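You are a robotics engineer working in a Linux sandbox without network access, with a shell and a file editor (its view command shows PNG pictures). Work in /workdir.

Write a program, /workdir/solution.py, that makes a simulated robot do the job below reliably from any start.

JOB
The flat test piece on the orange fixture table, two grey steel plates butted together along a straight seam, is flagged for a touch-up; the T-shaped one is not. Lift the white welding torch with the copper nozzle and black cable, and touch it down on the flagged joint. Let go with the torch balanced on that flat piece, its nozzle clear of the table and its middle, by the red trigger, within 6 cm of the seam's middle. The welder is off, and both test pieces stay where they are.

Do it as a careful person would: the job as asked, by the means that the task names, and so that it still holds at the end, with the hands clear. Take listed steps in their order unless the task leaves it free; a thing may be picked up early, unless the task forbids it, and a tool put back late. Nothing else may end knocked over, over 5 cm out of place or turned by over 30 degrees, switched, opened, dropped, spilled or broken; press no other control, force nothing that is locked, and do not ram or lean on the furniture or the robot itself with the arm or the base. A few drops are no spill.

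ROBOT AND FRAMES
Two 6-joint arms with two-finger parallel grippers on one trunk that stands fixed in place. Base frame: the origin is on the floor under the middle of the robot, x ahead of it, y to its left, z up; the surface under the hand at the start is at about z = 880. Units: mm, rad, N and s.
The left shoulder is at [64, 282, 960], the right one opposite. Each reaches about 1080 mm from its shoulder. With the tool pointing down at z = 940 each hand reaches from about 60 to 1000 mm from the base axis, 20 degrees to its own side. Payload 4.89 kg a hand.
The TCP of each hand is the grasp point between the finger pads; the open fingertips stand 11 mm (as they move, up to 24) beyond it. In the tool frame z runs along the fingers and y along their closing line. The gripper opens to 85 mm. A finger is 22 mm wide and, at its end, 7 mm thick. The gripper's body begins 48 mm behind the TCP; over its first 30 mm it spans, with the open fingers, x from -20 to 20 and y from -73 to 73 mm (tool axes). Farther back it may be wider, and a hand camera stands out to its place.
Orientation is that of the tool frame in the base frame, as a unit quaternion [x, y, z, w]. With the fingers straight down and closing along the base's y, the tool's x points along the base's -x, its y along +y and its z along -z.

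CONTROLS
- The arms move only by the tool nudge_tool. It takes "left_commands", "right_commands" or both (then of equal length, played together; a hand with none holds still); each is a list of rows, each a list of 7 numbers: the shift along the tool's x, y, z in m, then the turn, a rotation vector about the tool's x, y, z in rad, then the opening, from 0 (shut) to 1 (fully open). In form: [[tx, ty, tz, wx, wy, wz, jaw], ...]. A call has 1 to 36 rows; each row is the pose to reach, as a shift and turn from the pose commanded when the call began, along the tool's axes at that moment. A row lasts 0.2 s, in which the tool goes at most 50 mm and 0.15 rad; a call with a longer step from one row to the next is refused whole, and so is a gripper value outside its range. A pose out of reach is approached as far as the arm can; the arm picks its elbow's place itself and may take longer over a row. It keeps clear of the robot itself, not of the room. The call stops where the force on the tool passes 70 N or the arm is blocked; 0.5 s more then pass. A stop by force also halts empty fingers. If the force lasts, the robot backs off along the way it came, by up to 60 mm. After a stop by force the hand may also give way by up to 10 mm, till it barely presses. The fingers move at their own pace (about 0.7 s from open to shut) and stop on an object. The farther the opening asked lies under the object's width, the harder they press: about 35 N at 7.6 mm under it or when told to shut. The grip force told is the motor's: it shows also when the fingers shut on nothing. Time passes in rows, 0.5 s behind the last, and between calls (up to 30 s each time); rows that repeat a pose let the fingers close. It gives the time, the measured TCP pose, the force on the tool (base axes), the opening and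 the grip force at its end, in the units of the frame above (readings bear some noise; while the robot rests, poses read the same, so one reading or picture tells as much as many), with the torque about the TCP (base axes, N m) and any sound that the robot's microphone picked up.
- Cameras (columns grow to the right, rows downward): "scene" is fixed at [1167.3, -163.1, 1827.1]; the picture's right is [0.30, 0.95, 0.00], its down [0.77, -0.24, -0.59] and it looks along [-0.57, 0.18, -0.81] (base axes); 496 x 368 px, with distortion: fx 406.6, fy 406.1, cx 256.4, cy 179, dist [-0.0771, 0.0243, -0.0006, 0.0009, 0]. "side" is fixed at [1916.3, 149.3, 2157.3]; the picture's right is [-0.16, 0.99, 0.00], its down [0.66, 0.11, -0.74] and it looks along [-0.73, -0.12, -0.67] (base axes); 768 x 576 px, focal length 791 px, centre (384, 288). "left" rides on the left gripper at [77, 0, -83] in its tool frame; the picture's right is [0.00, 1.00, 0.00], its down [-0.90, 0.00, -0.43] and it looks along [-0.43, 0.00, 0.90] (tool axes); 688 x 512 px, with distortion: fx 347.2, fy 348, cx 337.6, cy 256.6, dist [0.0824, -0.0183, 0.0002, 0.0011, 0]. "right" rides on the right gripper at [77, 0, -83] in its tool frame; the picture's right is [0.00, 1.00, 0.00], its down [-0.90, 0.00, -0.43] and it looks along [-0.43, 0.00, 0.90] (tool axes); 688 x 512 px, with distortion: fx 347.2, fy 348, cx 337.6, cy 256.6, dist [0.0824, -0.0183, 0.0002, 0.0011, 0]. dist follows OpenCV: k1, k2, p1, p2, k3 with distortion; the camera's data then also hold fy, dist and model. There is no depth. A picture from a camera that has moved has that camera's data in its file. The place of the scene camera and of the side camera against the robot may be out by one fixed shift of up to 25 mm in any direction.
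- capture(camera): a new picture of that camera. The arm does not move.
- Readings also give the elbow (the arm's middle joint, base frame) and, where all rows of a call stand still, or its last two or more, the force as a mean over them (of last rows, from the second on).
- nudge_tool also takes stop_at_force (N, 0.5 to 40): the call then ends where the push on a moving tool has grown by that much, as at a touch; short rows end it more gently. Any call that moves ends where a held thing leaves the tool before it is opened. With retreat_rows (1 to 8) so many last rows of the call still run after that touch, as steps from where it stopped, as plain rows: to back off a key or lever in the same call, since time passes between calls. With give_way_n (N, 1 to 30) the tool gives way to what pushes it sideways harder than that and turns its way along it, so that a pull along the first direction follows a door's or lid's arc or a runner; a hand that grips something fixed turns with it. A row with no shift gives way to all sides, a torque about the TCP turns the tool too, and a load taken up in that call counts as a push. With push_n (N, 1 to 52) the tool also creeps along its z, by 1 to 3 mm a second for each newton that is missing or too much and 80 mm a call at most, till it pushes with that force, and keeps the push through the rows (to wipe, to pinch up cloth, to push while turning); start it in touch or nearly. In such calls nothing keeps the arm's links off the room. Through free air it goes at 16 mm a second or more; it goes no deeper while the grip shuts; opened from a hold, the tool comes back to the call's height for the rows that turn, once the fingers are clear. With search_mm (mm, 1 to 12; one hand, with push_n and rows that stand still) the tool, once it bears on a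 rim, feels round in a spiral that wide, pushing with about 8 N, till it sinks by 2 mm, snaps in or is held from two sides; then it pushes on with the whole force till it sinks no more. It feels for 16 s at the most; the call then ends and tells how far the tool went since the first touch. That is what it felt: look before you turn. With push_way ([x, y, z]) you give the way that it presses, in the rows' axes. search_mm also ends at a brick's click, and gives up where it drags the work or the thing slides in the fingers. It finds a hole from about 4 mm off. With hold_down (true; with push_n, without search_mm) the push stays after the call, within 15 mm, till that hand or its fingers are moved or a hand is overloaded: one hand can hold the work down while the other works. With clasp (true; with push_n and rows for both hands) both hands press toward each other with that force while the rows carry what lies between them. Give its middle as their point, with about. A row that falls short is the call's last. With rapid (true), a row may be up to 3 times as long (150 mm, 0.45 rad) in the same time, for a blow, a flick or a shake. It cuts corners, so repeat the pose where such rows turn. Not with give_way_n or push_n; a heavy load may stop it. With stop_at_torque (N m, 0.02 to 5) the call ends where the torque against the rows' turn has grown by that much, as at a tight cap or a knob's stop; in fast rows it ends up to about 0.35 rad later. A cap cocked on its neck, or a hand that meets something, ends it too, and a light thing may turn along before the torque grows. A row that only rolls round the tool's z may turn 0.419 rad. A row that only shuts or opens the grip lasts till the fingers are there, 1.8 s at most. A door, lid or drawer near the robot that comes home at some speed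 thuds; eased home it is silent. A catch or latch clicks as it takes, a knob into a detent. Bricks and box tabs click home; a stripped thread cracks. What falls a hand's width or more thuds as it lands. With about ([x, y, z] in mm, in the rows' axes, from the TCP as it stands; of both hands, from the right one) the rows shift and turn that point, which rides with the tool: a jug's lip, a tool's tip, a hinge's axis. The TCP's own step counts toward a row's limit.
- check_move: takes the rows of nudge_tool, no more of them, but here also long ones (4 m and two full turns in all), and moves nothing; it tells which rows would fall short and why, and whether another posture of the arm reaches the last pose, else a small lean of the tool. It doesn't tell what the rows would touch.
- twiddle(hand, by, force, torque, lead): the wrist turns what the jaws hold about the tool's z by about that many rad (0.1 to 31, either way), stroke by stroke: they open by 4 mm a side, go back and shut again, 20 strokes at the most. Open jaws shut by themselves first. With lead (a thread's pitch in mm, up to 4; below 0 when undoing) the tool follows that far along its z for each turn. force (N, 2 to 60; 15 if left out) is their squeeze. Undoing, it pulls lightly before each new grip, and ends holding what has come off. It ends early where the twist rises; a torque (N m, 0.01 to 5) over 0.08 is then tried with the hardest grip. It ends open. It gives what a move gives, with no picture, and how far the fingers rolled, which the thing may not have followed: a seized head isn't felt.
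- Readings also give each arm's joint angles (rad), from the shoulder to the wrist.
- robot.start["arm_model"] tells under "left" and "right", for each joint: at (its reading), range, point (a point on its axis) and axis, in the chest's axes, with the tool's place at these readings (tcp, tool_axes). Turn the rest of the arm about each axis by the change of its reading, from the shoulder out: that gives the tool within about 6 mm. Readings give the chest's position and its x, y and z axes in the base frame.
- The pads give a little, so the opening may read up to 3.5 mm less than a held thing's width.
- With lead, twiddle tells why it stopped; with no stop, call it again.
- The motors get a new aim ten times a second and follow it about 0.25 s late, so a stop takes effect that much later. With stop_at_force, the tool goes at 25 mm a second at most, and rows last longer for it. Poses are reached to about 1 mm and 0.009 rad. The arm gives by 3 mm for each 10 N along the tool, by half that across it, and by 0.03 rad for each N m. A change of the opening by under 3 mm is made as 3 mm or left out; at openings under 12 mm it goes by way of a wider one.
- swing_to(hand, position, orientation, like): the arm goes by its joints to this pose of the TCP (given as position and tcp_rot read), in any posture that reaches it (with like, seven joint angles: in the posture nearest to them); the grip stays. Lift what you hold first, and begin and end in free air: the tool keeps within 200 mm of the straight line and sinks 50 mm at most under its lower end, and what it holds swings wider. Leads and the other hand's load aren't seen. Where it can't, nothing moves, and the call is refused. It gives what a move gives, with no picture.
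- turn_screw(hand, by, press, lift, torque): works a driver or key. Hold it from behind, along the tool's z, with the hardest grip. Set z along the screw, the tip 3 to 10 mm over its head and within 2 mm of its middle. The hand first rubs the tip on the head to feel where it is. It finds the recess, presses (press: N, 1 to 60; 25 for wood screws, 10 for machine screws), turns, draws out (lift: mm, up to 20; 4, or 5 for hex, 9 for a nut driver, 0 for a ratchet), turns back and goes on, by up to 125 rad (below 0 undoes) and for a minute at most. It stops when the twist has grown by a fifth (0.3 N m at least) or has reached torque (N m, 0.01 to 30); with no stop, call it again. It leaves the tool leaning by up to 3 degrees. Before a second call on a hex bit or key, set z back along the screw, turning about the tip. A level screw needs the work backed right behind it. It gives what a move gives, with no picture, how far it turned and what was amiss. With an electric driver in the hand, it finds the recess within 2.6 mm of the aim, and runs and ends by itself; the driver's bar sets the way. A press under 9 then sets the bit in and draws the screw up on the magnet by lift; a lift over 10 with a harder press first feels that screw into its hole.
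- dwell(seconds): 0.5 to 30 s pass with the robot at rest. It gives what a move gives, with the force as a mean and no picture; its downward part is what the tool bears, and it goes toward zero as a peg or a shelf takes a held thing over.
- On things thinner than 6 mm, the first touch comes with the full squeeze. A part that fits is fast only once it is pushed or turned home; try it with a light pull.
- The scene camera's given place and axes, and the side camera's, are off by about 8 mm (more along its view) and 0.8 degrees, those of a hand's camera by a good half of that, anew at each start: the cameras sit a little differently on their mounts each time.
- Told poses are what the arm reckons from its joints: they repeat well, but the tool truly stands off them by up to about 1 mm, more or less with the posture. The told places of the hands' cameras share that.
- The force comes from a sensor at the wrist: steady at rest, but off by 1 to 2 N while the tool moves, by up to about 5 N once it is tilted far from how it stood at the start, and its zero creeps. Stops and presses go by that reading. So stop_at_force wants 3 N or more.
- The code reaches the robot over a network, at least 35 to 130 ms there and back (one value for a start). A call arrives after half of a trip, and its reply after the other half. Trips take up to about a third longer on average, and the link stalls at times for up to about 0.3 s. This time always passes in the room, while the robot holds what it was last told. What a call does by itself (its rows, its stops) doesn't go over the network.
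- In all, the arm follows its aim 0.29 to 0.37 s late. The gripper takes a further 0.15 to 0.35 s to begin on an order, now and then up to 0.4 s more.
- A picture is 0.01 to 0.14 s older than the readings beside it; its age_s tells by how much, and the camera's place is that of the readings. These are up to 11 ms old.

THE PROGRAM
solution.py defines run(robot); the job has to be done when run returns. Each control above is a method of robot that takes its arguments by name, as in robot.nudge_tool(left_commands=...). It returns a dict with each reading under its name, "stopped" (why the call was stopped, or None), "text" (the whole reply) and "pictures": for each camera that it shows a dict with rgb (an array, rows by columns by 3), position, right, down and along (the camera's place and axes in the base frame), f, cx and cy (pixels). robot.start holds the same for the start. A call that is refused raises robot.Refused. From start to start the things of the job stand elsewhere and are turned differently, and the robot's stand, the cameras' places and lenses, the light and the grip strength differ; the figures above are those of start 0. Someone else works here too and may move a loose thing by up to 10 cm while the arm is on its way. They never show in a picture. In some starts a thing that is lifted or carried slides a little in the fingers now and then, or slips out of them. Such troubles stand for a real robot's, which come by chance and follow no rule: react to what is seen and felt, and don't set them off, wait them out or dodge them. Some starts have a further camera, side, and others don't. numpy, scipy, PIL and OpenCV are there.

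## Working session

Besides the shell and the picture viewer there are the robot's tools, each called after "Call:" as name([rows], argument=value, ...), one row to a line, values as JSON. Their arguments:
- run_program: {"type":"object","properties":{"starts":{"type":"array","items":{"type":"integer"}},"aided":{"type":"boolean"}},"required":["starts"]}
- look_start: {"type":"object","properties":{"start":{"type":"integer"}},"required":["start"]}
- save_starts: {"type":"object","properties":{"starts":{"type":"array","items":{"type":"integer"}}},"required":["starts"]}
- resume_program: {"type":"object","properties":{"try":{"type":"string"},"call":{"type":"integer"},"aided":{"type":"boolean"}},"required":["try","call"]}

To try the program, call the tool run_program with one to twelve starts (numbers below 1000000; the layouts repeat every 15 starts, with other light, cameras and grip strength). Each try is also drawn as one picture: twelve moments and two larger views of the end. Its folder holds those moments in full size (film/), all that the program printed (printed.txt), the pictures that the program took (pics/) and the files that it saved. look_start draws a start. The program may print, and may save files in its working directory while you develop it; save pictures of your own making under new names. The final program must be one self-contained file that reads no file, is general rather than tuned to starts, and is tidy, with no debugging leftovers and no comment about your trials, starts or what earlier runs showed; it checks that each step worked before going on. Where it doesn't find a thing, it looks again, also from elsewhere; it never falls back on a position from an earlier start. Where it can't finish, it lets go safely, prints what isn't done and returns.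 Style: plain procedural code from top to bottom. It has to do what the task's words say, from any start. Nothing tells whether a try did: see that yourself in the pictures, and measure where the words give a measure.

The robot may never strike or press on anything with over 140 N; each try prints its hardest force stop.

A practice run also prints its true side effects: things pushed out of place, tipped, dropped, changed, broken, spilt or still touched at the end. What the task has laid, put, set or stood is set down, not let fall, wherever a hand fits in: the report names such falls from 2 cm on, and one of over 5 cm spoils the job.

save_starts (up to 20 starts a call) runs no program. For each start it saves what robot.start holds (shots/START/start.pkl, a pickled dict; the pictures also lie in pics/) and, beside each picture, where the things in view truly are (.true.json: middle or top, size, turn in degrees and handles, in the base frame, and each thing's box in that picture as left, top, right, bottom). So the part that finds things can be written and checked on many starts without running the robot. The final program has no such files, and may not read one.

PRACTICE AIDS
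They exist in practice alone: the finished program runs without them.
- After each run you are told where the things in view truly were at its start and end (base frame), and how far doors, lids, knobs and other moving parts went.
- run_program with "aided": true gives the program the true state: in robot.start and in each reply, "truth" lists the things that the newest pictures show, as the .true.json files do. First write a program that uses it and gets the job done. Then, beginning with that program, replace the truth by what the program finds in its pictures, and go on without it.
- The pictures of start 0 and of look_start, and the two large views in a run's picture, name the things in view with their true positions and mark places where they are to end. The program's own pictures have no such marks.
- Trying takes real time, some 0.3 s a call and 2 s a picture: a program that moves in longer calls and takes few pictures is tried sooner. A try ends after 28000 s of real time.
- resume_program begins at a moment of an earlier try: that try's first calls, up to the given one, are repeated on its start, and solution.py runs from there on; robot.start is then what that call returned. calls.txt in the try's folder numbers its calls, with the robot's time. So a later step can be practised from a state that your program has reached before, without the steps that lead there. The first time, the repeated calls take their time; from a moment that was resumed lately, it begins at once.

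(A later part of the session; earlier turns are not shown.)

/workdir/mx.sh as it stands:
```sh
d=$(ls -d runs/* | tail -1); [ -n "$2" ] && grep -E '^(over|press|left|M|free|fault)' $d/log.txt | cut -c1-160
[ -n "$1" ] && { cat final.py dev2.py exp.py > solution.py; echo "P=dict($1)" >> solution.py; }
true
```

Call:
run_program(starts=[169,184,124,153,158], aided=true)

```text
start 169: the program ran to its end; ended at 2288 s after 1215 calls; force stops 0; side effects: none; picture: runs/066_start169/film.png
truly, at the start (base frame, mm): welding torch middle [819.0, -263.0, 896.0], turned -50.0 degrees; butt joint test piece middle [398.0, -45.0, 884.0], turned -132.0 degrees; toggle clamp arm middle [581.0, -485.0, 1013.0], turned to -0.1 degrees (shut -3.0, open 78.0); clamp piston rod middle [490.0, -485.0, 968.0], slid to -0.1 (shut -4.0, open 50.0); steel beam workpiece middle [671.0, 165.0, 925.0], turned -90.0 degrees; side pusher pad middle [757.0, -565.0, 930.0], slid to 1.0 (shut -22.0, open 3.0); welding torch nozzle middle [784.0, -403.0, 896.0], turned -50.0 degrees; clamp piston rod middle [840.0, -485.0, 968.0], slid to -0.1 (shut -4.0, open 50.0); T-joint test piece middle [445.0, 340.0, 902.0], turned -90.0 degrees; side pusher pad middle [715.0, -698.0, 930.0], slid to 0.9 (shut -22.0, open 3.0); toggle clamp arm middle [931.0, -485.0, 1013.0], turned to -0.1 degrees (shut -3.0, open 78.0); side pusher pad middle [757.0, -85.0, 930.0], slid to 1.0 (shut -22.0, open 3.0); welding torch trigger middle [830.0, -225.0, 896.0], slid to -0.0 (shut 0.0, open 4.0); clamp valve lever middle [259.0, -356.0, 848.0], turned to 50.0 degrees (shut -50.0, open 50.0); end pusher pad middle [637.0, -765.0, 929.0], slid to 0.8 (shut -22.0, open 3.0);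 end pusher valve lever middle [259.0, -549.0, 848.0], turned to -50.0 degrees (shut -50.0, open 50.0)
truly, at the end (base frame, mm): welding torch middle [587.0, 1.0, 969.0], turned -95.0 degrees; butt joint test piece middle [398.0, -47.0, 884.0], turned -132.0 degrees; welding torch trigger middle [621.0, 21.0, 968.0], slid to -0.0 (shut 0.0, open 4.0); steel beam workpiece middle [671.0, 165.0, 925.0], turned -90.0 degrees; welding torch nozzle middle [463.0, -72.0, 972.0], turned -95.0 degrees; side pusher pad middle [757.0, -85.0, 930.0], slid to 1.0 (shut -22.0, open 3.0); side pusher pad middle [757.0, 375.0, 930.0], slid to 1.0 (shut -22.0, open 3.0); T-joint test piece middle [445.0, 340.0, 902.0], turned -90.0 degrees; steel beam workpiece middle [1021.0, 165.0, 925.0], turned -90.0 degrees
truly, parts that move: toggle clamp arm turns from -3 (shut) to 78 (open) degrees: -0.1 at the start, -0.1 to -0.1 on the way, -0.1 at the end; clamp piston rod slides from -4 (shut) to 50 (open) mm: -0.1 at the start, -0.1 to -0.1 on the way, -0.1 at the end; side pusher pad slides from -22 (shut) to 3 (open) mm: 1 at the start, 0.9 to 1 on the way, 1 at the end; toggle clamp arm turns from -3 (shut) to 78 (open) degrees: -0.1 at the start, -0.1 to -0.1 on the way, -0.1 at the end; welding torch trigger slides from 0 (shut) to 4 (open) mm: -0 at the start, -0 to -0 on the way, -0 at the end; clamp valve lever turns from -50 (shut) to 50 (open) degrees: 50 at the start, 50 to 50 on the way, 50 at the end; end pusher pad slides from -22 (shut) to 3 (open) mm: 0.8 at the start, 0.8 to 0.8 on the way, 0.8 at the end; end pusher valve lever turns from -50 (shut) to 50 (open) degrees: -50 at the start, -50 to -50 on the way, -50 at the end
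Not done: the torch is not resting on the flat piece as asked, since a move was stopped in row 4 (left hand): the held thing left the tool; the commanded pose is now the measured one

start 184: the program ran to its end; ended at 127 s after 69 calls; force stops 0; side effects: none; picture: runs/066_start184/film.png
truly, at the start (base frame, mm): welding torch middle [819.0, -263.0, 896.0], turned -50.0 degrees; butt joint test piece middle [398.0, -45.0, 884.0], turned -132.0 degrees; toggle clamp arm middle [580.0, -485.0, 1013.0], turned to -0.1 degrees (shut -3.0, open 78.0); clamp piston rod middle [490.0, -485.0, 968.0], slid to -0.1 (shut -4.0, open 50.0); steel beam workpiece middle [672.0, 165.0, 925.0], turned -90.0 degrees; side pusher pad middle [757.0, -565.0, 930.0], slid to 1.0 (shut -22.0, open 3.0); clamp piston rod middle [840.0, -485.0, 968.0], slid to -0.1 (shut -4.0, open 50.0); side pusher pad middle [715.0, -698.0, 930.0], slid to 0.9 (shut -22.0, open 3.0); welding torch nozzle middle [784.0, -403.0, 896.0], turned -50.0 degrees; side pusher pad middle [757.0, -85.0, 930.0], slid to 1.0 (shut -22.0, open 3.0); end pusher pad middle [637.0, -765.0, 929.0], slid to 0.8 (shut -22.0, open 3.0); toggle clamp arm middle [930.0, -485.0, 1013.0], turned to -0.1 degrees (shut -3.0, open 78.0); T-joint test piece middle [445.0, 340.0, 902.0], turned -90.0 degrees; welding torch trigger middle [830.0, -225.0, 896.0], slid to -0.0 (shut 0.0, open 4.0); side pusher pad middle [757.0, 375.0, 930.0], slid to 1.0 (shut -22.0, open 3.0); end pusher valve lever middle [259.0, -549.0, 848.0], turned to -50.0 degrees (shut -50.0, open 50.0)
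truly, at the end (base frame, mm): welding torch middle [389.0, -15.0, 905.0], turned -67.0 degrees; butt joint test piece middle [398.0, -45.0, 884.0], turned -132.0 degrees; toggle clamp arm middle [581.0, 745.0, 1013.0], turned to -0.1 degrees (shut -3.0, open 78.0); welding torch trigger middle [411.0, 18.0, 904.0], slid to -0.0 (shut 0.0, open 4.0); welding torch nozzle middle [315.0, -138.0, 908.0], turned -67.0 degrees; clamp piston rod middle [490.0, 745.0, 968.0], slid to -0.1 (shut -4.0, open 50.0); side pusher valve lever middle [259.0, -201.0, 848.0], turned to 50.0 degrees (shut -50.0, open 50.0); clamp piston rod middle [840.0, 745.0, 968.0], slid to -0.1 (shut -4.0, open 50.0); side pusher pad middle [757.0, 820.0, 930.0], slid to 1.0 (shut -22.0, open 3.0); side pusher pad middle [757.0, 375.0, 930.0], slid to 1.0 (shut -22.0, open 3.0); steel beam workpiece middle [672.0, 165.0, 925.0], turned -90.0 degrees; clamp valve lever middle [259.0, -356.0, 848.0], turned to 50.0 degrees (shut -50.0, open 50.0); T-joint test piece middle [445.0, 340.0, 902.0], turned -90.0 degrees
truly, parts that move: toggle clamp arm turns from -3 (shut) to 78 (open) degrees: -0.1 at the start, -0.1 to -0.1 on the way, -0.1 at the end; clamp piston rod slides from -4 (shut) to 50 (open) mm: -0.1 at the start, -0.1 to -0.1 on the way, -0.1 at the end; side pusher pad slides from -22 (shut) to 3 (open) mm: 1 at the start, 0.9 to 1 on the way, 1 at the end; end pusher pad slides from -22 (shut) to 3 (open) mm: 0.8 at the start, 0.8 to 0.8 on the way, 0.8 at the end; toggle clamp arm turns from -3 (shut) to 78 (open) degrees: -0.1 at the start, -0.1 to -0.1 on the way, -0.1 at the end; welding torch trigger slides from 0 (shut) to 4 (open) mm: -0 at the start, -0 to -0 on the way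, -0 at the end; end pusher valve lever turns from -50 (shut) to 50 (open) degrees: -50 at the start, -50 to -50 on the way, -50 at the end; side pusher valve lever turns from -50 (shut) to 50 (open) degrees: 50 at the start, 50 to 50 on the way, 50 at the end

start 124: the program ran to its end; ended at 137 s after 70 calls; force stops 0; side effects: none; picture: runs/066_start124/film.png
truly, at the start (base frame, mm): welding torch middle [819.0, -263.0, 896.0], turned -50.0 degrees; butt joint test piece middle [398.0, -45.0, 884.0], turned -132.0 degrees; toggle clamp arm middle [580.0, -485.0, 1013.0], turned to -0.1 degrees (shut -3.0, open 78.0); steel beam workpiece middle [672.0, 165.0, 925.0], turned -90.0 degrees; clamp piston rod middle [490.0, -485.0, 968.0], slid to -0.1 (shut -4.0, open 50.0); T-joint test piece middle [445.0, 340.0, 902.0], turned -90.0 degrees; welding torch nozzle middle [784.0, -403.0, 896.0], turned -50.0 degrees; side pusher pad middle [757.0, -85.0, 930.0], slid to 1.0 (shut -22.0, open 3.0); welding torch trigger middle [830.0, -225.0, 896.0], slid to -0.0 (shut 0.0, open 4.0); clamp piston rod middle [840.0, -485.0, 968.0], slid to -0.1 (shut -4.0, open 50.0); side pusher pad middle [757.0, -565.0, 930.0], slid to 1.0 (shut -22.0, open 3.0); side pusher pad middle [757.0, 375.0, 930.0], slid to 1.0 (shut -22.0, open 3.0); clamp valve lever middle [259.0, -356.0, 848.0], turned to 50.0 degrees (shut -50.0, open 50.0); side pusher valve lever middle [259.0, -201.0, 848.0], turned to 50.0 degrees (shut -50.0, open 50.0); toggle clamp arm middle [930.0, -485.0, 1013.0], turned to -0.1 degrees (shut -3.0, open 78.0); end pusher valve lever middle [259.0, -549.0, 848.0], turned to -50.0 degrees (shut -50.0, open 50.0)
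truly, at the end (base frame, mm): welding torch middle [388.0, -13.0, 905.0], turned -67.0 degrees; butt joint test piece middle [398.0, -45.0, 884.0], turned -132.0 degrees; welding torch trigger middle [410.0, 20.0, 904.0], slid to -0.0 (shut 0.0, open 4.0); toggle clamp arm middle [581.0, 745.0, 1013.0], turned to -0.1 degrees (shut -3.0, open 78.0); welding torch nozzle middle [313.0, -136.0, 908.0], turned -67.0 degrees; clamp piston rod middle [490.0, 745.0, 968.0], slid to -0.1 (shut -4.0, open 50.0); side pusher valve lever middle [259.0, -201.0, 848.0], turned to 50.0 degrees (shut -50.0, open 50.0); side pusher pad middle [757.0, 820.0, 930.0], slid to 1.0 (shut -22.0, open 3.0); side pusher pad middle [757.0, 375.0, 930.0], slid to 1.0 (shut -22.0, open 3.0); steel beam workpiece middle [672.0, 165.0, 925.0], turned -90.0 degrees; clamp valve lever middle [259.0, -356.0, 848.0], turned to 50.0 degrees (shut -50.0, open 50.0); T-joint test piece middle [445.0, 340.0, 902.0], turned -90.0 degrees
truly, parts that move: toggle clamp arm turns from -3 (shut) to 78 (open) degrees: -0.1 at the start, -0.1 to -0.1 on the way, -0.1 at the end; clamp piston rod slides from -4 (shut) to 50 (open) mm: -0.1 at the start, -0.1 to -0.1 on the way, -0.1 at the end; side pusher pad slides from -22 (shut) to 3 (open) mm: 1 at the start, 0.9 to 1 on the way, 1 at the end; welding torch trigger slides from 0 (shut) to 4 (open) mm: -0 at the start, -0 to -0 on the way, -0 at the end; clamp valve lever turns from -50 (shut) to 50 (open) degrees: 50 at the start, 50 to 50 on the way, 50 at the end; side pusher valve lever turns from -50 (shut) to 50 (open) degrees: 50 at the start, 50 to 50 on the way, 50 at the end; toggle clamp arm turns from -3 (shut) to 78 (open) degrees: -0.1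 at the start, -0.1 to -0.1 on the way, -0.1 at the end; end pusher valve lever turns from -50 (shut) to 50 (open) degrees: -50 at the start, -50 to -50 on the way, -50 at the end

start 153: the program ran to its end; ended at 122 s after 65 calls; force stops 0; side effects: none; picture: runs/066_start153/film.png
truly, at the start (base frame, mm): welding torch middle [869.0, -264.0, 896.0], turned -50.0 degrees; butt joint test piece middle [508.0, -63.0, 884.0], turned 33.0 degrees; toggle clamp arm middle [630.0, -485.0, 1013.0], turned to -0.1 degrees (shut -3.0, open 78.0); clamp piston rod middle [540.0, -485.0, 968.0], slid to -0.1 (shut -4.0, open 50.0); clamp valve lever middle [309.0, -356.0, 848.0], turned to 50.0 degrees (shut -50.0, open 50.0); steel beam workpiece middle [722.0, 165.0, 925.0], turned -90.0 degrees; welding torch nozzle middle [834.0, -403.0, 896.0], turned -50.0 degrees; side pusher valve lever middle [309.0, -201.0, 848.0], turned to 50.0 degrees (shut -50.0, open 50.0); T-joint test piece middle [495.0, 340.0, 902.0], turned -90.0 degrees; side pusher pad middle [807.0, -565.0, 930.0], slid to 1.0 (shut -22.0, open 3.0); side pusher pad middle [807.0, -85.0, 930.0], slid to 1.0 (shut -22.0, open 3.0); clamp piston rod middle [890.0, -485.0, 968.0], slid to -0.1 (shut -4.0, open 50.0); welding torch trigger middle [880.0, -225.0, 896.0], slid to -0.0 (shut 0.0, open 4.0); end pusher valve lever middle [309.0, -549.0, 848.0], turned to -50.0 degrees (shut -50.0, open 50.0)
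truly, at the end (base frame, mm): welding torch middle [492.0, -46.0, 904.0], turned -58.0 degrees; butt joint test piece middle [508.0, -63.0, 884.0], turned 33.0 degrees; welding torch trigger middle [508.0, -9.0, 904.0], slid to -0.0 (shut 0.0, open 4.0); toggle clamp arm middle [631.0, 745.0, 1013.0], turned to -0.1 degrees (shut -3.0, open 78.0); welding torch nozzle middle [438.0, -179.0, 904.0], turned -58.0 degrees; clamp piston rod middle [540.0, 745.0, 968.0], slid to -0.1 (shut -4.0, open 50.0); side pusher valve lever middle [309.0, -201.0, 848.0], turned to 50.0 degrees (shut -50.0, open 50.0); steel beam workpiece middle [722.0, 165.0, 925.0], turned -90.0 degrees; side pusher pad middle [807.0, -85.0, 930.0], slid to 1.0 (shut -22.0, open 3.0); clamp valve lever middle [309.0, -356.0, 848.0], turned to 50.0 degrees (shut -50.0, open 50.0); side pusher pad middle [807.0, 375.0, 930.0], slid to 1.0 (shut -22.0, open 3.0); T-joint test piece middle [495.0, 340.0, 902.0], turned -90.0 degrees
truly, parts that move: toggle clamp arm turns from -3 (shut) to 78 (open) degrees: -0.1 at the start, -0.1 to -0.1 on the way, -0.1 at the end; clamp piston rod slides from -4 (shut) to 50 (open) mm: -0.1 at the start, -0.1 to -0.1 on the way, -0.1 at the end; clamp valve lever turns from -50 (shut) to 50 (open) degrees: 50 at the start, 50 to 50 on the way, 50 at the end; side pusher valve lever turns from -50 (shut) to 50 (open) degrees: 50 at the start, 50 to 50 on the way, 50 at the end; side pusher pad slides from -22 (shut) to 3 (open) mm: 1 at the start, 0.9 to 1 on the way, 1 at the end; welding torch trigger slides from 0 (shut) to 4 (open) mm: -0 at the start, -0 to -0 on the way, -0 at the end; end pusher valve lever turns from -50 (shut) to 50 (open) degrees: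 -50 at the start, -50 to -50 on the way, -50 at the end; toggle clamp arm turns from -3 (shut) to 78 (open) degrees: -0.1 at the start, -0.1 to -0.1 on the way, -0.1 at the end

start 158: the program ran to its end; ended at 124 s after 65 calls; force stops 0; side effects: none; picture: runs/066_start158/film.png
truly, at the start (base frame, mm): welding torch middle [869.0, -263.0, 896.0], turned -50.0 degrees; butt joint test piece middle [471.0, 11.0, 884.0], turned 36.0 degrees; clamp piston rod middle [540.0, -485.0, 968.0], slid to -0.1 (shut -4.0, open 50.0); toggle clamp arm middle [631.0, -485.0, 1013.0], turned to -0.1 degrees (shut -3.0, open 78.0); clamp valve lever middle [309.0, -356.0, 848.0], turned to 50.0 degrees (shut -50.0, open 50.0); side pusher valve lever middle [309.0, -201.0, 848.0], turned to 50.0 degrees (shut -50.0, open 50.0); steel beam workpiece middle [721.0, 165.0, 925.0], turned -90.0 degrees; T-joint test piece middle [495.0, 340.0, 902.0], turned -90.0 degrees; side pusher pad middle [807.0, -85.0, 930.0], slid to 1.0 (shut -22.0, open 3.0); end pusher valve lever middle [309.0, -549.0, 848.0], turned to -50.0 degrees (shut -50.0, open 50.0); welding torch nozzle middle [834.0, -403.0, 896.0], turned -50.0 degrees
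truly, at the end (base frame, mm): welding torch middle [459.0, 31.0, 904.0], turned -64.0 degrees; butt joint test piece middle [471.0, 11.0, 884.0], turned 36.0 degrees; welding torch trigger middle [478.0, 66.0, 904.0], slid to -0.0 (shut 0.0, open 4.0); toggle clamp arm middle [631.0, 745.0, 1013.0], turned to -0.1 degrees (shut -3.0, open 78.0); welding torch nozzle middle [391.0, -96.0, 904.0], turned -64.0 degrees; clamp piston rod middle [540.0, 745.0, 968.0], slid to -0.1 (shut -4.0, open 50.0); side pusher valve lever middle [309.0, -201.0, 848.0], turned to 50.0 degrees (shut -50.0, open 50.0); steel beam workpiece middle [721.0, 165.0, 925.0], turned -90.0 degrees; T-joint test piece middle [495.0, 340.0, 902.0], turned -90.0 degrees; side pusher pad middle [807.0, 375.0, 930.0], slid to 1.0 (shut -22.0, open 3.0)
truly, parts that move: clamp piston rod slides from -4 (shut) to 50 (open) mm: -0.1 at the start, -0.1 to -0.1 on the way, -0.1 at the end; toggle clamp arm turns from -3 (shut) to 78 (open) degrees: -0.1 at the start, -0.1 to -0.1 on the way, -0.1 at the end; clamp valve lever turns from -50 (shut) to 50 (open) degrees: 50 at the start, 50 to 50 on the way, 50 at the end; side pusher valve lever turns from -50 (shut) to 50 (open) degrees: 50 at the start, 50 to 50 on the way, 50 at the end; side pusher pad slides from -22 (shut) to 3 (open) mm: 1 at the start, 0.9 to 1 on the way, 1 at the end; end pusher valve lever turns from -50 (shut) to 50 (open) degrees: -50 at the start, -50 to -50 on the way, -50 at the end; toggle clamp arm turns from -3 (shut) to 78 (open) degrees: -0.1 at the start, -0.1 to -0.1 on the way, -0.1 at the end; toggle clamp arm turns from -3 (shut) to 78 (open) degrees: -0.1 at the start, -0.1 to -0.1 on the way, -0.1 at the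 end
```

```bash
cd /workdir; grep -c . runs/066_start169/log.txt; grep -E '^(fault|rest|press|free|aside|slide|over)' runs/066_start169/log.txt | cut -c1-190 | head -90
```

```text
302
slide 1.0,1.6
over   c38 t77 R 429,161,1010 w36 F 7.3,5.2,-10.2 L 838,542,1062 w26 F 2.6,-15.3,0.9 T 427,156,991 ypr 60.8,16.4,10.4 clr 40 nz 934 s10 sag16 g31
slide 4.3,4.1
press  c51 t95 R 445,48,914 w36 F 3.6,6.8,9.4 L 853,356,990 w16 F 18.8,4.7,25.8 T 444,43,902 ypr 69.1,-4.2,8.6 clr 39 nz 925 s4 sag12 g30 d 31
free   c63 t122 T 448,44,902 ypr 63.2,-2.9,0.6 clr 25 nz 914 d 34
rest 448,49,904,63,-5,-7 0.63 clr 21,20,-2 the torch touches the table
over   c96 t182 R 430,156,1010 w36 F -2.5,-2.1,-12.9 L 840,546,1059 w18 F 13.6,-4.9,-1.9 T 429,152,1000 ypr 61.1,10.2,9.2 clr 74 nz 966 s6 sag9 g31
slide 1.0,2.3
press  c108 t199 R 442,44,908 w36 F 0.0,3.6,12.4 L 852,354,982 w17 F 15.1,1.7,12.1 T 442,42,901 ypr 69.5,-5.0,8.6 clr 42 nz 927 s1 sag7 g31 d 31
free   c118 t223 T 442,42,902 ypr 66.4,-4.7,-10.9 clr 22 nz 913 d 29
rest 443,47,905,66,-7,1 0.65 clr 33,26,-6 the torch touches the table
over   c151 t282 R 432,157,1010 w37 F -3.2,-1.6,-13.1 L 834,546,1059 w34 F 12.7,-4.1,-2.3 T 432,153,1001 ypr 62.0,3.1,-1.2 clr 96 nz 988 s4 sag8 g30
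slide 0.5,1.9
fault swing_over a move was stopped in row 15 (left hand): the held thing left the tool 436,44,955 854,354,1007
over   c174 t331 R 432,156,1009 w37 F -1.6,-0.2,-12.6 L 843,548,1058 w24 F 10.6,-5.3,-0.4 T 431,153,999 ypr 61.0,7.9,-2.3 clr 72 nz 966 s5 sag9 g30
slide 0.8,2.3
press  c185 t346 R 442,44,909 w37 F 0.2,3.0,7.3 L 851,355,980 w30 F 18.5,7.2,9.0 T 442,41,901 ypr 70.8,-4.0,1.7 clr 30 nz 918 s3 sag8 g30 d 26
free   c194 t367 T 440,41,903 ypr 67.4,-4.6,-14.5 clr 19 nz 911 d 28
rest 440,47,908,67,-5,-2 0.66 clr 25,21,-1 the torch touches the table
over   c227 t431 R 432,156,1010 w37 F -3.2,-1.6,-13.8 L 837,547,1058 w27 F 12.7,-3.9,0.4 T 431,152,999 ypr 62.2,4.3,-6.9 clr 83 nz 977 s5 sag10 g31
slide 0.6,2.2
press  c240 t449 R 442,43,910 w37 F 0.4,2.0,7.2 L 849,353,979 w16 F 7.9,3.5,3.5 T 441,39,902 ypr 70.2,-4.4,-5.2 clr 26 nz 916 s3 sag8 g31 d 25
free   c250 t477 T 440,40,903 ypr 67.3,-5.0,-18.0 clr 17 nz 910 d 26
rest 440,44,906,67,-7,-4 0.67 clr 29,25,-7 the torch touches the table
over   c283 t538 R 432,157,1010 w36 F -2.3,-1.5,-13.2 L 844,546,1059 w20 F 13.5,-5.2,-1.3 T 432,153,999 ypr 60.9,11.2,-9.2 clr 51 nz 948 s5 sag10 g31
slide 2.3,2.8
press  c294 t553 R 442,45,910 w36 F -1.2,1.2,6.3 L 851,355,981 w30 F 18.9,10.2,10.6 T 442,41,902 ypr 69.8,-4.5,-8.6 clr 23 nz 914 s3 sag8 g31 d 25
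free   c304 t577 T 441,41,903 ypr 68.0,-4.9,-17.6 clr 17 nz 910 d 26
rest 441,46,905,68,-7,-2 0.67 clr 31,26,-7 the torch touches the table
over   c337 t638 R 432,157,1009 w36 F -2.2,-1.6,-13.1 L 844,546,1059 w18 F 14.3,-6.0,-1.6 T 431,152,998 ypr 61.2,10.8,-9.2 clr 52 nz 949 s7 sag10 g31
slide 2.3,2.8
press  c348 t653 R 442,45,910 w36 F -1.1,3.9,6.2 L 851,354,983 w22 F 19.6,6.0,14.4 T 442,41,902 ypr 69.6,-4.6,-9.2 clr 23 nz 914 s4 sag8 g31 d 26
free   c357 t676 T 441,41,903 ypr 67.9,-4.6,-16.2 clr 17 nz 910 d 26
rest 441,46,906,68,-7,-1 0.67 clr 32,26,-7 the torch touches the table
over   c390 t736 R 433,157,1009 w36 F -1.9,-1.1,-12.6 L 844,546,1059 w20 F 13.7,-5.6,-1.4 T 432,153,1000 ypr 61.2,9.6,-9.8 clr 58 nz 955 s5 sag9 g31
slide 1.5,2.6
press  c401 t751 R 442,45,908 w36 F -1.9,3.9,9.0 L 851,354,983 w23 F 15.6,6.9,14.0 T 442,42,902 ypr 69.6,-4.9,-9.2 clr 24 nz 915 s2 sag7 g31 d 26
free   c411 t774 T 441,42,903 ypr 68.3,-4.8,-17.4 clr 17 nz 910 d 26
rest 442,47,905,68,-7,-3 0.67 clr 29,25,-6 the torch touches the table
over   c444 t835 R 432,156,1009 w36 F -1.9,-0.9,-12.7 L 844,546,1058 w20 F 14.4,-5.9,-1.5 T 431,152,998 ypr 61.2,9.0,-9.2 clr 59 nz 956 s6 sag10 g31
slide 1.5,2.1
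press  c455 t850 R 442,45,910 w36 F 0.0,5.4,5.0 L 851,354,984 w24 F 18.3,6.2,16.3 T 442,41,902 ypr 69.8,-4.5,-8.6 clr 23 nz 914 s3 sag8 g31 d 25
free   c467 t877 T 442,41,903 ypr 68.1,-4.6,-15.1 clr 18 nz 911 d 26
rest 442,47,908,68,-4,-5 0.64 clr 21,20,-0 the torch touches the table
over   c500 t938 R 432,156,1010 w36 F -2.1,-1.8,-12.9 L 843,546,1058 w17 F 14.9,-5.7,-1.7 T 432,152,1000 ypr 61.2,10.7,-9.2 clr 54 nz 951 s5 sag9 g31
slide 0.3,2.0
press  c510 t952 R 442,43,908 w36 F -0.1,2.3,8.2 L 849,353,979 w28 F 16.7,6.5,8.4 T 442,39,902 ypr 69.7,-4.6,-9.2 clr 23 nz 914 s3 sag7 g31 d 24
free   c519 t974 T 441,40,903 ypr 67.9,-4.7,-16.8 clr 17 nz 910 d 25
rest 441,44,905,68,-7,-1 0.67 clr 32,26,-6 the torch touches the table
over   c552 t1035 R 433,156,1009 w36 F -2.7,-1.2,-13.2 L 844,546,1058 w21 F 13.1,-4.9,-1.0 T 432,151,999 ypr 61.1,9.9,-9.8 clr 56 nz 953 s6 sag9 g31
slide 0.6,2.4
press  c563 t1051 R 442,43,908 w36 F -0.8,1.7,9.4 L 851,355,980 w30 F 18.6,8.4,9.7 T 441,39,902 ypr 69.7,-4.8,-8.6 clr 25 nz 915 s3 sag6 g31 d 25
free   c572 t1073 T 440,40,903 ypr 68.4,-4.7,-16.3 clr 17 nz 910 d 26
rest 441,45,905,68,-6,-2 0.67 clr 30,25,-6 the torch touches the table
over   c605 t1133 R 433,156,1010 w36 F -2.1,-0.9,-13.1 L 844,546,1059 w24 F 13.8,-5.0,-1.0 T 432,153,1000 ypr 61.2,9.9,-9.8 clr 57 nz 954 s5 sag9 g31
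slide 1.4,2.3
press  c616 t1148 R 442,44,908 w36 F -2.0,2.4,10.1 L 851,355,980 w28 F 18.2,8.7,8.3 T 442,41,902 ypr 69.7,-4.8,-8.6 clr 24 nz 915 s3 sag7 g31 d 26
free   c626 t1172 T 441,41,903 ypr 68.4,-4.7,-16.8 clr 17 nz 910 d 25
rest 442,46,905,68,-7,-3 0.67 clr 30,25,-6 the torch touches the table
fault take_cable the cable was not caught 348,59,990 902,298,1114
over   c703 t1323 R 430,156,1008 w37 F -2.3,-0.5,-12.8 L 841,547,1059 w18 F 13.6,-6.2,-1.9 T 429,153,998 ypr 61.8,0.1,-3.4 clr 104 nz 995 s3 sag10 g31
slide 0.4,2.2
press  c716 t1341 R 442,44,912 w37 F 3.8,6.6,6.0 L 855,356,999 w16 F 33.6,11.4,41.8 T 442,40,903 ypr 69.8,-2.9,-5.1 clr 21 nz 911 s3 sag9 g31 d 26
free   c728 t1368 T 441,40,903 ypr 67.7,-4.7,-13.8 clr 20 nz 912 d 26
rest 441,44,905,67,-6,-1 0.66 clr 31,25,-6 the torch touches the table
over   c761 t1428 R 432,157,1009 w36 F -3.5,-2.0,-13.1 L 835,544,1059 w38 F 15.0,-3.4,-2.7 T 431,153,999 ypr 60.7,8.9,-8.1 clr 62 nz 958 s6 sag9 g30
slide 1.1,1.9
press  c772 t1443 R 442,44,908 w36 F 1.1,5.6,11.7 L 849,353,977 w20 F 5.0,2.7,2.9 T 442,41,901 ypr 69.7,-5.3,-6.9 clr 27 nz 917 s3 sag7 g30 d 26
free   c781 t1465 T 440,41,903 ypr 67.6,-4.8,-17.5 clr 17 nz 910 d 27
rest 440,46,905,68,-7,-3 0.67 clr 30,25,-6 the torch touches the table
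fault take_cable the cable was not caught 349,59,990 902,298,1114
over   c850 t1600 R 432,156,1010 w36 F -2.9,-2.0,-12.1 L 844,546,1058 w17 F 15.9,-5.4,-1.9 T 431,152,999 ypr 61.2,11.4,-8.6 clr 51 nz 948 s6 sag10 g31
slide 2.4,2.3
press  c861 t1615 R 442,44,910 w36 F 0.4,1.8,6.4 L 851,356,980 w28 F 19.3,10.8,11.2 T 442,41,902 ypr 70.0,-4.3,-7.4 clr 24 nz 914 s2 sag8 g31 d 26
free   c872 t1640 T 440,41,903 ypr 68.0,-4.6,-16.8 clr 17 nz 910 d 27
rest 441,45,905,68,-7,-3 0.66 clr 31,26,-7 the torch touches the table
fault take_cable the cable was not caught 348,58,990 902,296,1114
over   c941 t1774 R 432,157,1010 w37 F -2.7,-1.0,-13.6 L 834,546,1059 w32 F 12.3,-3.7,-2.0 T 431,153,998 ypr 62.1,8.5,-8.6 clr 62 nz 958 s6 sag11 g31
slide 1.3,3.3
press  c952 t1790 R 442,44,910 w36 F 2.3,4.4,6.5 L 849,353,977 w16 F 5.3,2.8,3.6 T 441,40,902 ypr 69.4,-4.5,-7.5 clr 25 nz 915 s3 sag8 g31 d 27
free   c961 t1812 T 440,40,903 ypr 68.4,-4.7,-16.3 clr 17 nz 910 d 27
rest 440,45,905,68,-6,-1 0.67 clr 32,26,-6 the torch touches the table
over   c994 t1874 R 432,157,1009 w36 F -3.2,-0.7,-12.5 L 842,545,1060 w21 F 15.3,-5.1,-1.0 T 432,153,999 ypr 61.0,9.9,-9.2 clr 56 nz 953 s5 sag10 g30
slide 1.5,2.7
press  c1005 t1889 R 442,44,909 w36 F 0.7,2.8,8.6 L 852,354,984 w25 F 18.2,6.2,17.8 T 442,41,902 ypr 69.7,-4.8,-8.6 clr 25 nz 915 s3 sag7 g30 d 26
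free   c1017 t1916 T 442,42,902 ypr 68.2,-4.9,-15.0 clr 19 nz 911 d 27
rest 443,46,905,68,-6,-1 0.66 clr 31,25,-6 the torch touches the table
over   c1050 t1978 R 433,156,1009 w36 F -2.8,-1.0,-12.8 L 844,546,1058 w19 F 13.1,-4.5,-0.2 T 432,152,999 ypr 61.0,10.1,-8.6 clr 56 nz 953 s6 sag9 g30
slide 0.6,1.9
press  c1062 t1995 R 442,44,908 w36 F 1.3,4.3,9.1 L 851,354,984 w24 F 18.2,5.7,17.1 T 442,40,902 ypr 69.2,-4.9,-8.0 clr 26 nz 916 s3 sag6 g29 d 26
```

```bash
cd /workdir; for s in 184 124 153 158; do echo == $s; grep -E '^(fault|rest|press|free|aside|slide|over)' runs/066_start$s/log.txt | cut -c1-190; done
```

```text
== 184
slide 2.9,2.1
over   c38 t75 R 431,162,1010 w36 F 6.8,4.3,-10.3 L 846,540,1058 w24 F -0.8,-8.0,-0.6 T 432,162,994 ypr 59.3,11.6,8.6 clr 62 nz 954 s3 sag15 g31
slide 4.6,3.1
press  c51 t93 R 449,47,913 w36 F 3.4,6.4,10.7 L 861,350,984 w14 F 10.8,3.8,13.9 T 450,47,902 ypr 67.4,-3.6,8.1 clr 36 nz 922 s-1 sag11 g31 d 34
free   c63 t119 T 454,47,903 ypr 63.1,-1.3,-0.0 clr 19 nz 908 d 34
rest 455,47,896,62,-3,8 0.63 clr 29,20,4 None
== 124
slide 2.3,2.4
over   c38 t79 R 434,163,1008 w36 F 7.3,5.1,-11.3 L 847,544,1058 w26 F 0.0,-6.0,-2.3 T 433,160,990 ypr 59.4,13.2,9.2 clr 51 nz 944 s7 sag17 g28
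slide 5.5,4.4
press  c52 t99 R 450,51,913 w36 F 3.8,5.0,9.3 L 863,354,989 w16 F 19.6,5.9,19.8 T 449,48,901 ypr 67.4,-4.9,8.0 clr 40 nz 926 s2 sag12 g27 d 35
free   c64 t128 T 453,48,903 ypr 62.7,-1.3,0.0 clr 19 nz 908 d 36
rest 452,50,897,63,-4,-5 0.65 clr 19,18,2 None
== 153
slide 3.7,2.3
over   c38 t74 R 527,138,1010 w36 F 3.0,2.2,-12.1 L 899,547,1059 w22 F 1.9,-5.3,-0.7 T 527,140,993 ypr 68.5,14.4,9.8 clr 50 nz 943 s3 sag17 g38
slide 6.3,4.1
press  c49 t89 R 542,24,916 w36 F -1.3,4.8,8.2 L 910,350,985 w15 F 19.8,4.0,14.3 T 542,26,904 ypr 76.9,-2.2,9.2 clr 33 nz 919 s-3 sag12 g38 d 28
free   c59 t113 T 546,26,904 ypr 72.4,0.0,0.0 clr 14 nz 904 d 27
rest 545,27,893,72,-2,-5 0.67 clr 13,14,6 None
== 158
slide 1.9,1.3
over   c36 t73 R 498,209,1011 w36 F 6.2,3.0,-9.6 L 901,595,1061 w23 F 2.1,-17.8,-0.8 T 500,211,996 ypr 62.8,8.6,8.6 clr 77 nz 968 s-0 sag15 g43
slide 3.3,2.0
press  c48 t90 R 515,94,918 w36 F 2.3,3.7,9.3 L 913,406,985 w15 F 9.6,-1.2,14.2 T 516,97,905 ypr 71.3,-0.2,9.2 clr 25 nz 912 s-4 sag13 g43 d 26
free   c59 t115 T 520,97,904 ypr 66.4,0.0,0.0 clr 14 nz 904 d 27
rest 517,99,898,66,-1,-4 0.67 clr 13,13,8 None
```

```bash
cd /workdir; sh mx.sh "yaw=70,dir=3,al=83,side=24"
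```

```text
(no output)
```

Call:
resume_program(try="061_start169", call=37, aided=true)

```text
start 169: the program ran to its end; ended at 119 s after 26 calls; force stops 0; side effects: none; picture: runs/067_start169/film.png
truly, at the start (base frame, mm): welding torch middle [819.0, -263.0, 896.0], turned -50.0 degrees; butt joint test piece middle [398.0, -45.0, 884.0], turned -132.0 degrees; toggle clamp arm middle [581.0, -485.0, 1013.0], turned to -0.1 degrees (shut -3.0, open 78.0); clamp piston rod middle [490.0, -485.0, 968.0], slid to -0.1 (shut -4.0, open 50.0); steel beam workpiece middle [671.0, 165.0, 925.0], turned -90.0 degrees; side pusher pad middle [757.0, -565.0, 930.0], slid to 1.0 (shut -22.0, open 3.0); welding torch nozzle middle [784.0, -403.0, 896.0], turned -50.0 degrees; clamp piston rod middle [840.0, -485.0, 968.0], slid to -0.1 (shut -4.0, open 50.0); T-joint test piece middle [445.0, 340.0, 902.0], turned -90.0 degrees; side pusher pad middle [715.0, -698.0, 930.0], slid to 0.9 (shut -22.0, open 3.0); toggle clamp arm middle [931.0, -485.0, 1013.0], turned to -0.1 degrees (shut -3.0, open 78.0); side pusher pad middle [757.0, -85.0, 930.0], slid to 1.0 (shut -22.0, open 3.0); welding torch trigger middle [830.0, -225.0, 896.0], slid to -0.0 (shut 0.0, open 4.0); clamp valve lever middle [259.0, -356.0, 848.0], turned to 50.0 degrees (shut -50.0, open 50.0); end pusher pad middle [637.0, -765.0, 929.0], slid to 0.8 (shut -22.0, open 3.0); end pusher valve lever middle [259.0, -549.0, 848.0], turned to -50.0 degrees (shut -50.0, open 50.0)
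truly, at the end (base frame, mm): welding torch middle [392.0, -22.0, 902.0], turned -72.0 degrees; butt joint test piece middle [398.0, -45.0, 884.0], turned -132.0 degrees; welding torch trigger middle [417.0, 9.0, 905.0], slid to -0.0 (shut 0.0, open 4.0); toggle clamp arm middle [581.0, 745.0, 1013.0], turned to -0.1 degrees (shut -3.0, open 78.0); welding torch nozzle middle [306.0, -137.0, 892.0], turned -72.0 degrees; steel beam workpiece middle [671.0, 165.0, 925.0], turned -90.0 degrees; clamp piston rod middle [490.0, 745.0, 968.0], slid to -0.1 (shut -4.0, open 50.0); T-joint test piece middle [445.0, 340.0, 902.0], turned -90.0 degrees; side pusher pad middle [757.0, -85.0, 930.0], slid to 1.0 (shut -22.0, open 3.0); side pusher valve lever middle [259.0, -201.0, 848.0], turned to 50.0 degrees (shut -50.0, open 50.0); clamp piston rod middle [840.0, 745.0, 968.0], slid to -0.1 (shut -4.0, open 50.0); side pusher pad middle [757.0, 375.0, 930.0], slid to 1.0 (shut -22.0, open 3.0)
truly, parts that move: toggle clamp arm turns from -3 (shut) to 78 (open) degrees: -0.1 at the start, -0.1 to -0.1 on the way, -0.1 at the end; clamp piston rod slides from -4 (shut) to 50 (open) mm: -0.1 at the start, -0.1 to -0.1 on the way, -0.1 at the end; side pusher pad slides from -22 (shut) to 3 (open) mm: 1 at the start, 0.9 to 1 on the way, 1 at the end; toggle clamp arm turns from -3 (shut) to 78 (open) degrees: -0.1 at the start, -0.1 to -0.1 on the way, -0.1 at the end; welding torch trigger slides from 0 (shut) to 4 (open) mm: -0 at the start, -0 to -0 on the way, -0 at the end; clamp valve lever turns from -50 (shut) to 50 (open) degrees: 50 at the start, 50 to 50 on the way, 50 at the end; end pusher pad slides from -22 (shut) to 3 (open) mm: 0.8 at the start, 0.8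 to 0.8 on the way, 0.8 at the end; end pusher valve lever turns from -50 (shut) to 50 (open) degrees: -50 at the start, -50 to -50 on the way, -50 at the end
```

```bash
cd /workdir; sh mx.sh "" 1
```

```text
over   c1 t76 R 437,146,1008 w36 F 6.8,4.8,-10.4 L 848,525,1060 w26 F 6.7,-17.0,-0.1 T 437,143,990 ypr 60.6,16.0,9.8 clr 40 nz 934 s8 sag16 g31
press  c12 t93 R 452,32,920 w36 F 6.8,8.2,4.0 L 863,341,993 w18 F 10.9,9.9,34.4 T 452,30,906 ypr 68.5,0.6,9.2 clr 22 nz 910 s2 sag14 g31 d 21
left   c21 t111 R 453,31,919 w36 F 6.1,2.8,4.1 T 452,28,906 ypr 67.8,0.1,9.3 clr 25 nz 912 s3 sag13 g31 d 20
M -0.16,-0.10,-0.82
free   c25 t119 T 462,33,909 ypr 57.5,3.7,-3.4 clr -1 nz 892 d 26
```

```bash
cd /workdir; sh mx.sh "yaw=69,dir=3,al=91,side=11"
```

```text
(no output)
```

Call:
resume_program(try="061_start169", call=37, aided=true)

```text
start 169: the program ran to its end; ended at 119 s after 26 calls; force stops 0; side effects: none; picture: runs/068_start169/film.png
truly, at the start (base frame, mm): welding torch middle [819.0, -263.0, 896.0], turned -50.0 degrees; butt joint test piece middle [398.0, -45.0, 884.0], turned -132.0 degrees; toggle clamp arm middle [581.0, -485.0, 1013.0], turned to -0.1 degrees (shut -3.0, open 78.0); clamp piston rod middle [490.0, -485.0, 968.0], slid to -0.1 (shut -4.0, open 50.0); steel beam workpiece middle [671.0, 165.0, 925.0], turned -90.0 degrees; side pusher pad middle [757.0, -565.0, 930.0], slid to 1.0 (shut -22.0, open 3.0); welding torch nozzle middle [784.0, -403.0, 896.0], turned -50.0 degrees; clamp piston rod middle [840.0, -485.0, 968.0], slid to -0.1 (shut -4.0, open 50.0); T-joint test piece middle [445.0, 340.0, 902.0], turned -90.0 degrees; side pusher pad middle [715.0, -698.0, 930.0], slid to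 0.9 (shut -22.0, open 3.0); toggle clamp arm middle [931.0, -485.0, 1013.0], turned to -0.1 degrees (shut -3.0, open 78.0); side pusher pad middle [757.0, -85.0, 930.0], slid to 1.0 (shut -22.0, open 3.0); welding torch trigger middle [830.0, -225.0, 896.0], slid to -0.0 (shut 0.0, open 4.0); clamp valve lever middle [259.0, -356.0, 848.0], turned to 50.0 degrees (shut -50.0, open 50.0); end pusher pad middle [637.0, -765.0, 929.0], slid to 0.8 (shut -22.0, open 3.0); end pusher valve lever middle [259.0, -549.0, 848.0], turned to -50.0 degrees (shut -50.0, open 50.0)
truly, at the end (base frame, mm): welding torch middle [381.0, -13.0, 904.0], turned -72.0 degrees; butt joint test piece middle [398.0, -45.0, 884.0], turned -132.0 degrees; welding torch trigger middle [406.0, 19.0, 905.0], slid to -0.0 (shut 0.0, open 4.0); toggle clamp arm middle [581.0, 745.0, 1013.0], turned to -0.1 degrees (shut -3.0, open 78.0); welding torch nozzle middle [296.0, -129.0, 898.0], turned -72.0 degrees; steel beam workpiece middle [671.0, 165.0, 925.0], turned -90.0 degrees; clamp piston rod middle [490.0, 745.0, 968.0], slid to -0.1 (shut -4.0, open 50.0); T-joint test piece middle [445.0, 340.0, 902.0], turned -90.0 degrees; side pusher pad middle [757.0, -85.0, 930.0], slid to 1.0 (shut -22.0, open 3.0); clamp piston rod middle [840.0, 745.0, 968.0], slid to -0.1 (shut -4.0, open 50.0); side pusher valve lever middle [259.0, -201.0, 848.0], turned to 50.0 degrees (shut -50.0, open 50.0); toggle clamp arm middle [931.0, 745.0, 1013.0], turned to -0.1 degrees (shut -3.0, open 78.0)
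truly, parts that move: toggle clamp arm turns from -3 (shut) to 78 (open) degrees: -0.1 at the start, -0.1 to -0.1 on the way, -0.1 at the end; clamp piston rod slides from -4 (shut) to 50 (open) mm: -0.1 at the start, -0.1 to -0.1 on the way, -0.1 at the end; side pusher pad slides from -22 (shut) to 3 (open) mm: 1 at the start, 0.9 to 1 on the way, 1 at the end; toggle clamp arm turns from -3 (shut) to 78 (open) degrees: -0.1 at the start, -0.1 to -0.1 on the way, -0.1 at the end; welding torch trigger slides from 0 (shut) to 4 (open) mm: -0 at the start, -0 to -0 on the way, -0 at the end; clamp valve lever turns from -50 (shut) to 50 (open) degrees: 50 at the start, 50 to 50 on the way, 50 at the end; end pusher pad slides from -22 (shut) to 3 (open) mm: 0.8 at the start, 0.8 to 0.8 on the way, 0.8 at the end; end pusher valve lever turns from -50 (shut) to 50 (open) degrees: -50 at the start, -50 to -50 on the way, -50 at the end
```

```bash
cd /workdir; sh mx.sh "yaw=67,dir=3,al=90,side=0" 1
```

```text
over   c1 t76 R 430,157,1009 w36 F 7.1,4.8,-10.5 L 845,533,1060 w26 F 6.2,-17.1,-0.9 T 429,154,991 ypr 59.8,14.0,9.2 clr 49 nz 942 s7 sag16 g31
press  c12 t93 R 444,44,919 w36 F 5.0,6.4,3.9 L 859,349,993 w19 F 12.4,7.5,32.6 T 444,41,906 ypr 68.1,0.1,9.2 clr 25 nz 912 s2 sag13 g30 d 29
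left   c21 t111 R 445,42,919 w36 F 5.6,2.5,4.1 T 445,40,905 ypr 67.4,-0.4,9.2 clr 26 nz 913 s2 sag13 g31 d 29
M -0.14,-0.14,-0.89
free   c25 t119 T 451,43,907 ypr 58.0,2.3,0.0 clr 7 nz 898 d 38
```

Call:
resume_program(try="061_start169", call=37, aided=true)

```text
start 169: the program ran to its end; ended at 119 s after 26 calls; force stops 0; side effects: none; picture: runs/069_start169/film.png
truly, at the start (base frame, mm): welding torch middle [819.0, -263.0, 896.0], turned -50.0 degrees; butt joint test piece middle [398.0, -45.0, 884.0], turned -132.0 degrees; toggle clamp arm middle [581.0, -485.0, 1013.0], turned to -0.1 degrees (shut -3.0, open 78.0); clamp piston rod middle [490.0, -485.0, 968.0], slid to -0.1 (shut -4.0, open 50.0); steel beam workpiece middle [671.0, 165.0, 925.0], turned -90.0 degrees; side pusher pad middle [757.0, -565.0, 930.0], slid to 1.0 (shut -22.0, open 3.0); welding torch nozzle middle [784.0, -403.0, 896.0], turned -50.0 degrees; clamp piston rod middle [840.0, -485.0, 968.0], slid to -0.1 (shut -4.0, open 50.0); T-joint test piece middle [445.0, 340.0, 902.0], turned -90.0 degrees; side pusher pad middle [715.0, -698.0, 930.0], slid to 0.9 (shut -22.0, open 3.0); toggle clamp arm middle [931.0, -485.0, 1013.0], turned to -0.1 degrees (shut -3.0, open 78.0); side pusher pad middle [757.0, -85.0, 930.0], slid to 1.0 (shut -22.0, open 3.0); welding torch trigger middle [830.0, -225.0, 896.0], slid to -0.0 (shut 0.0, open 4.0); clamp valve lever middle [259.0, -356.0, 848.0], turned to 50.0 degrees (shut -50.0, open 50.0); end pusher pad middle [637.0, -765.0, 929.0], slid to 0.8 (shut -22.0, open 3.0); end pusher valve lever middle [259.0, -549.0, 848.0], turned to -50.0 degrees (shut -50.0, open 50.0)
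truly, at the end (base frame, mm): welding torch middle [374.0, -10.0, 903.0], turned -74.0 degrees; butt joint test piece middle [398.0, -45.0, 884.0], turned -132.0 degrees; welding torch trigger middle [399.0, 21.0, 905.0], slid to -0.0 (shut 0.0, open 4.0); toggle clamp arm middle [581.0, 745.0, 1013.0], turned to -0.1 degrees (shut -3.0, open 78.0); welding torch nozzle middle [285.0, -123.0, 897.0], turned -74.0 degrees; steel beam workpiece middle [671.0, 165.0, 925.0], turned -90.0 degrees; clamp piston rod middle [490.0, 745.0, 968.0], slid to -0.1 (shut -4.0, open 50.0); T-joint test piece middle [445.0, 340.0, 902.0], turned -90.0 degrees; side pusher valve lever middle [259.0, -201.0, 848.0], turned to 50.0 degrees (shut -50.0, open 50.0); clamp piston rod middle [840.0, 745.0, 968.0], slid to -0.1 (shut -4.0, open 50.0); side pusher pad middle [757.0, -85.0, 930.0], slid to 1.0 (shut -22.0, open 3.0); toggle clamp arm middle [931.0, 745.0, 1013.0], turned to -0.1 degrees (shut -3.0, open 78.0)
truly, parts that move: toggle clamp arm turns from -3 (shut) to 78 (open) degrees: -0.1 at the start, -0.1 to -0.1 on the way, -0.1 at the end; clamp piston rod slides from -4 (shut) to 50 (open) mm: -0.1 at the start, -0.1 to -0.1 on the way, -0.1 at the end; side pusher pad slides from -22 (shut) to 3 (open) mm: 1 at the start, 0.9 to 1 on the way, 1 at the end; toggle clamp arm turns from -3 (shut) to 78 (open) degrees: -0.1 at the start, -0.1 to -0.1 on the way, -0.1 at the end; welding torch trigger slides from 0 (shut) to 4 (open) mm: -0 at the start, -0 to -0 on the way, -0 at the end; clamp valve lever turns from -50 (shut) to 50 (open) degrees: 50 at the start, 50 to 50 on the way, 50 at the end; end pusher pad slides from -22 (shut) to 3 (open) mm: 0.8 at the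 start, 0.8 to 0.8 on the way, 0.8 at the end; end pusher valve lever turns from -50 (shut) to 50 (open) degrees: -50 at the start, -50 to -50 on the way, -50 at the end
```

```bash
cd /workdir; sh mx.sh "" 1
```

```text
over   c1 t76 R 421,160,1009 w36 F 7.2,4.6,-10.5 L 846,526,1060 w27 F 7.4,-17.2,-1.0 T 421,156,991 ypr 57.6,13.7,9.8 clr 51 nz 944 s7 sag16 g31
press  c12 t93 R 436,45,920 w36 F 7.1,8.8,4.3 L 862,345,993 w18 F 9.6,9.3,33.4 T 436,43,906 ypr 65.9,0.8,8.7 clr 21 nz 909 s2 sag14 g30 d 37
left   c21 t111 R 437,44,919 w36 F 5.9,1.9,3.4 T 437,41,906 ypr 65.3,0.0,8.6 clr 24 nz 912 s3 sag13 g31 d 37
M -0.08,-0.14,-0.90
free   c25 t119 T 445,44,907 ypr 56.1,2.5,-0.0 clr 6 nz 897 d 44
```

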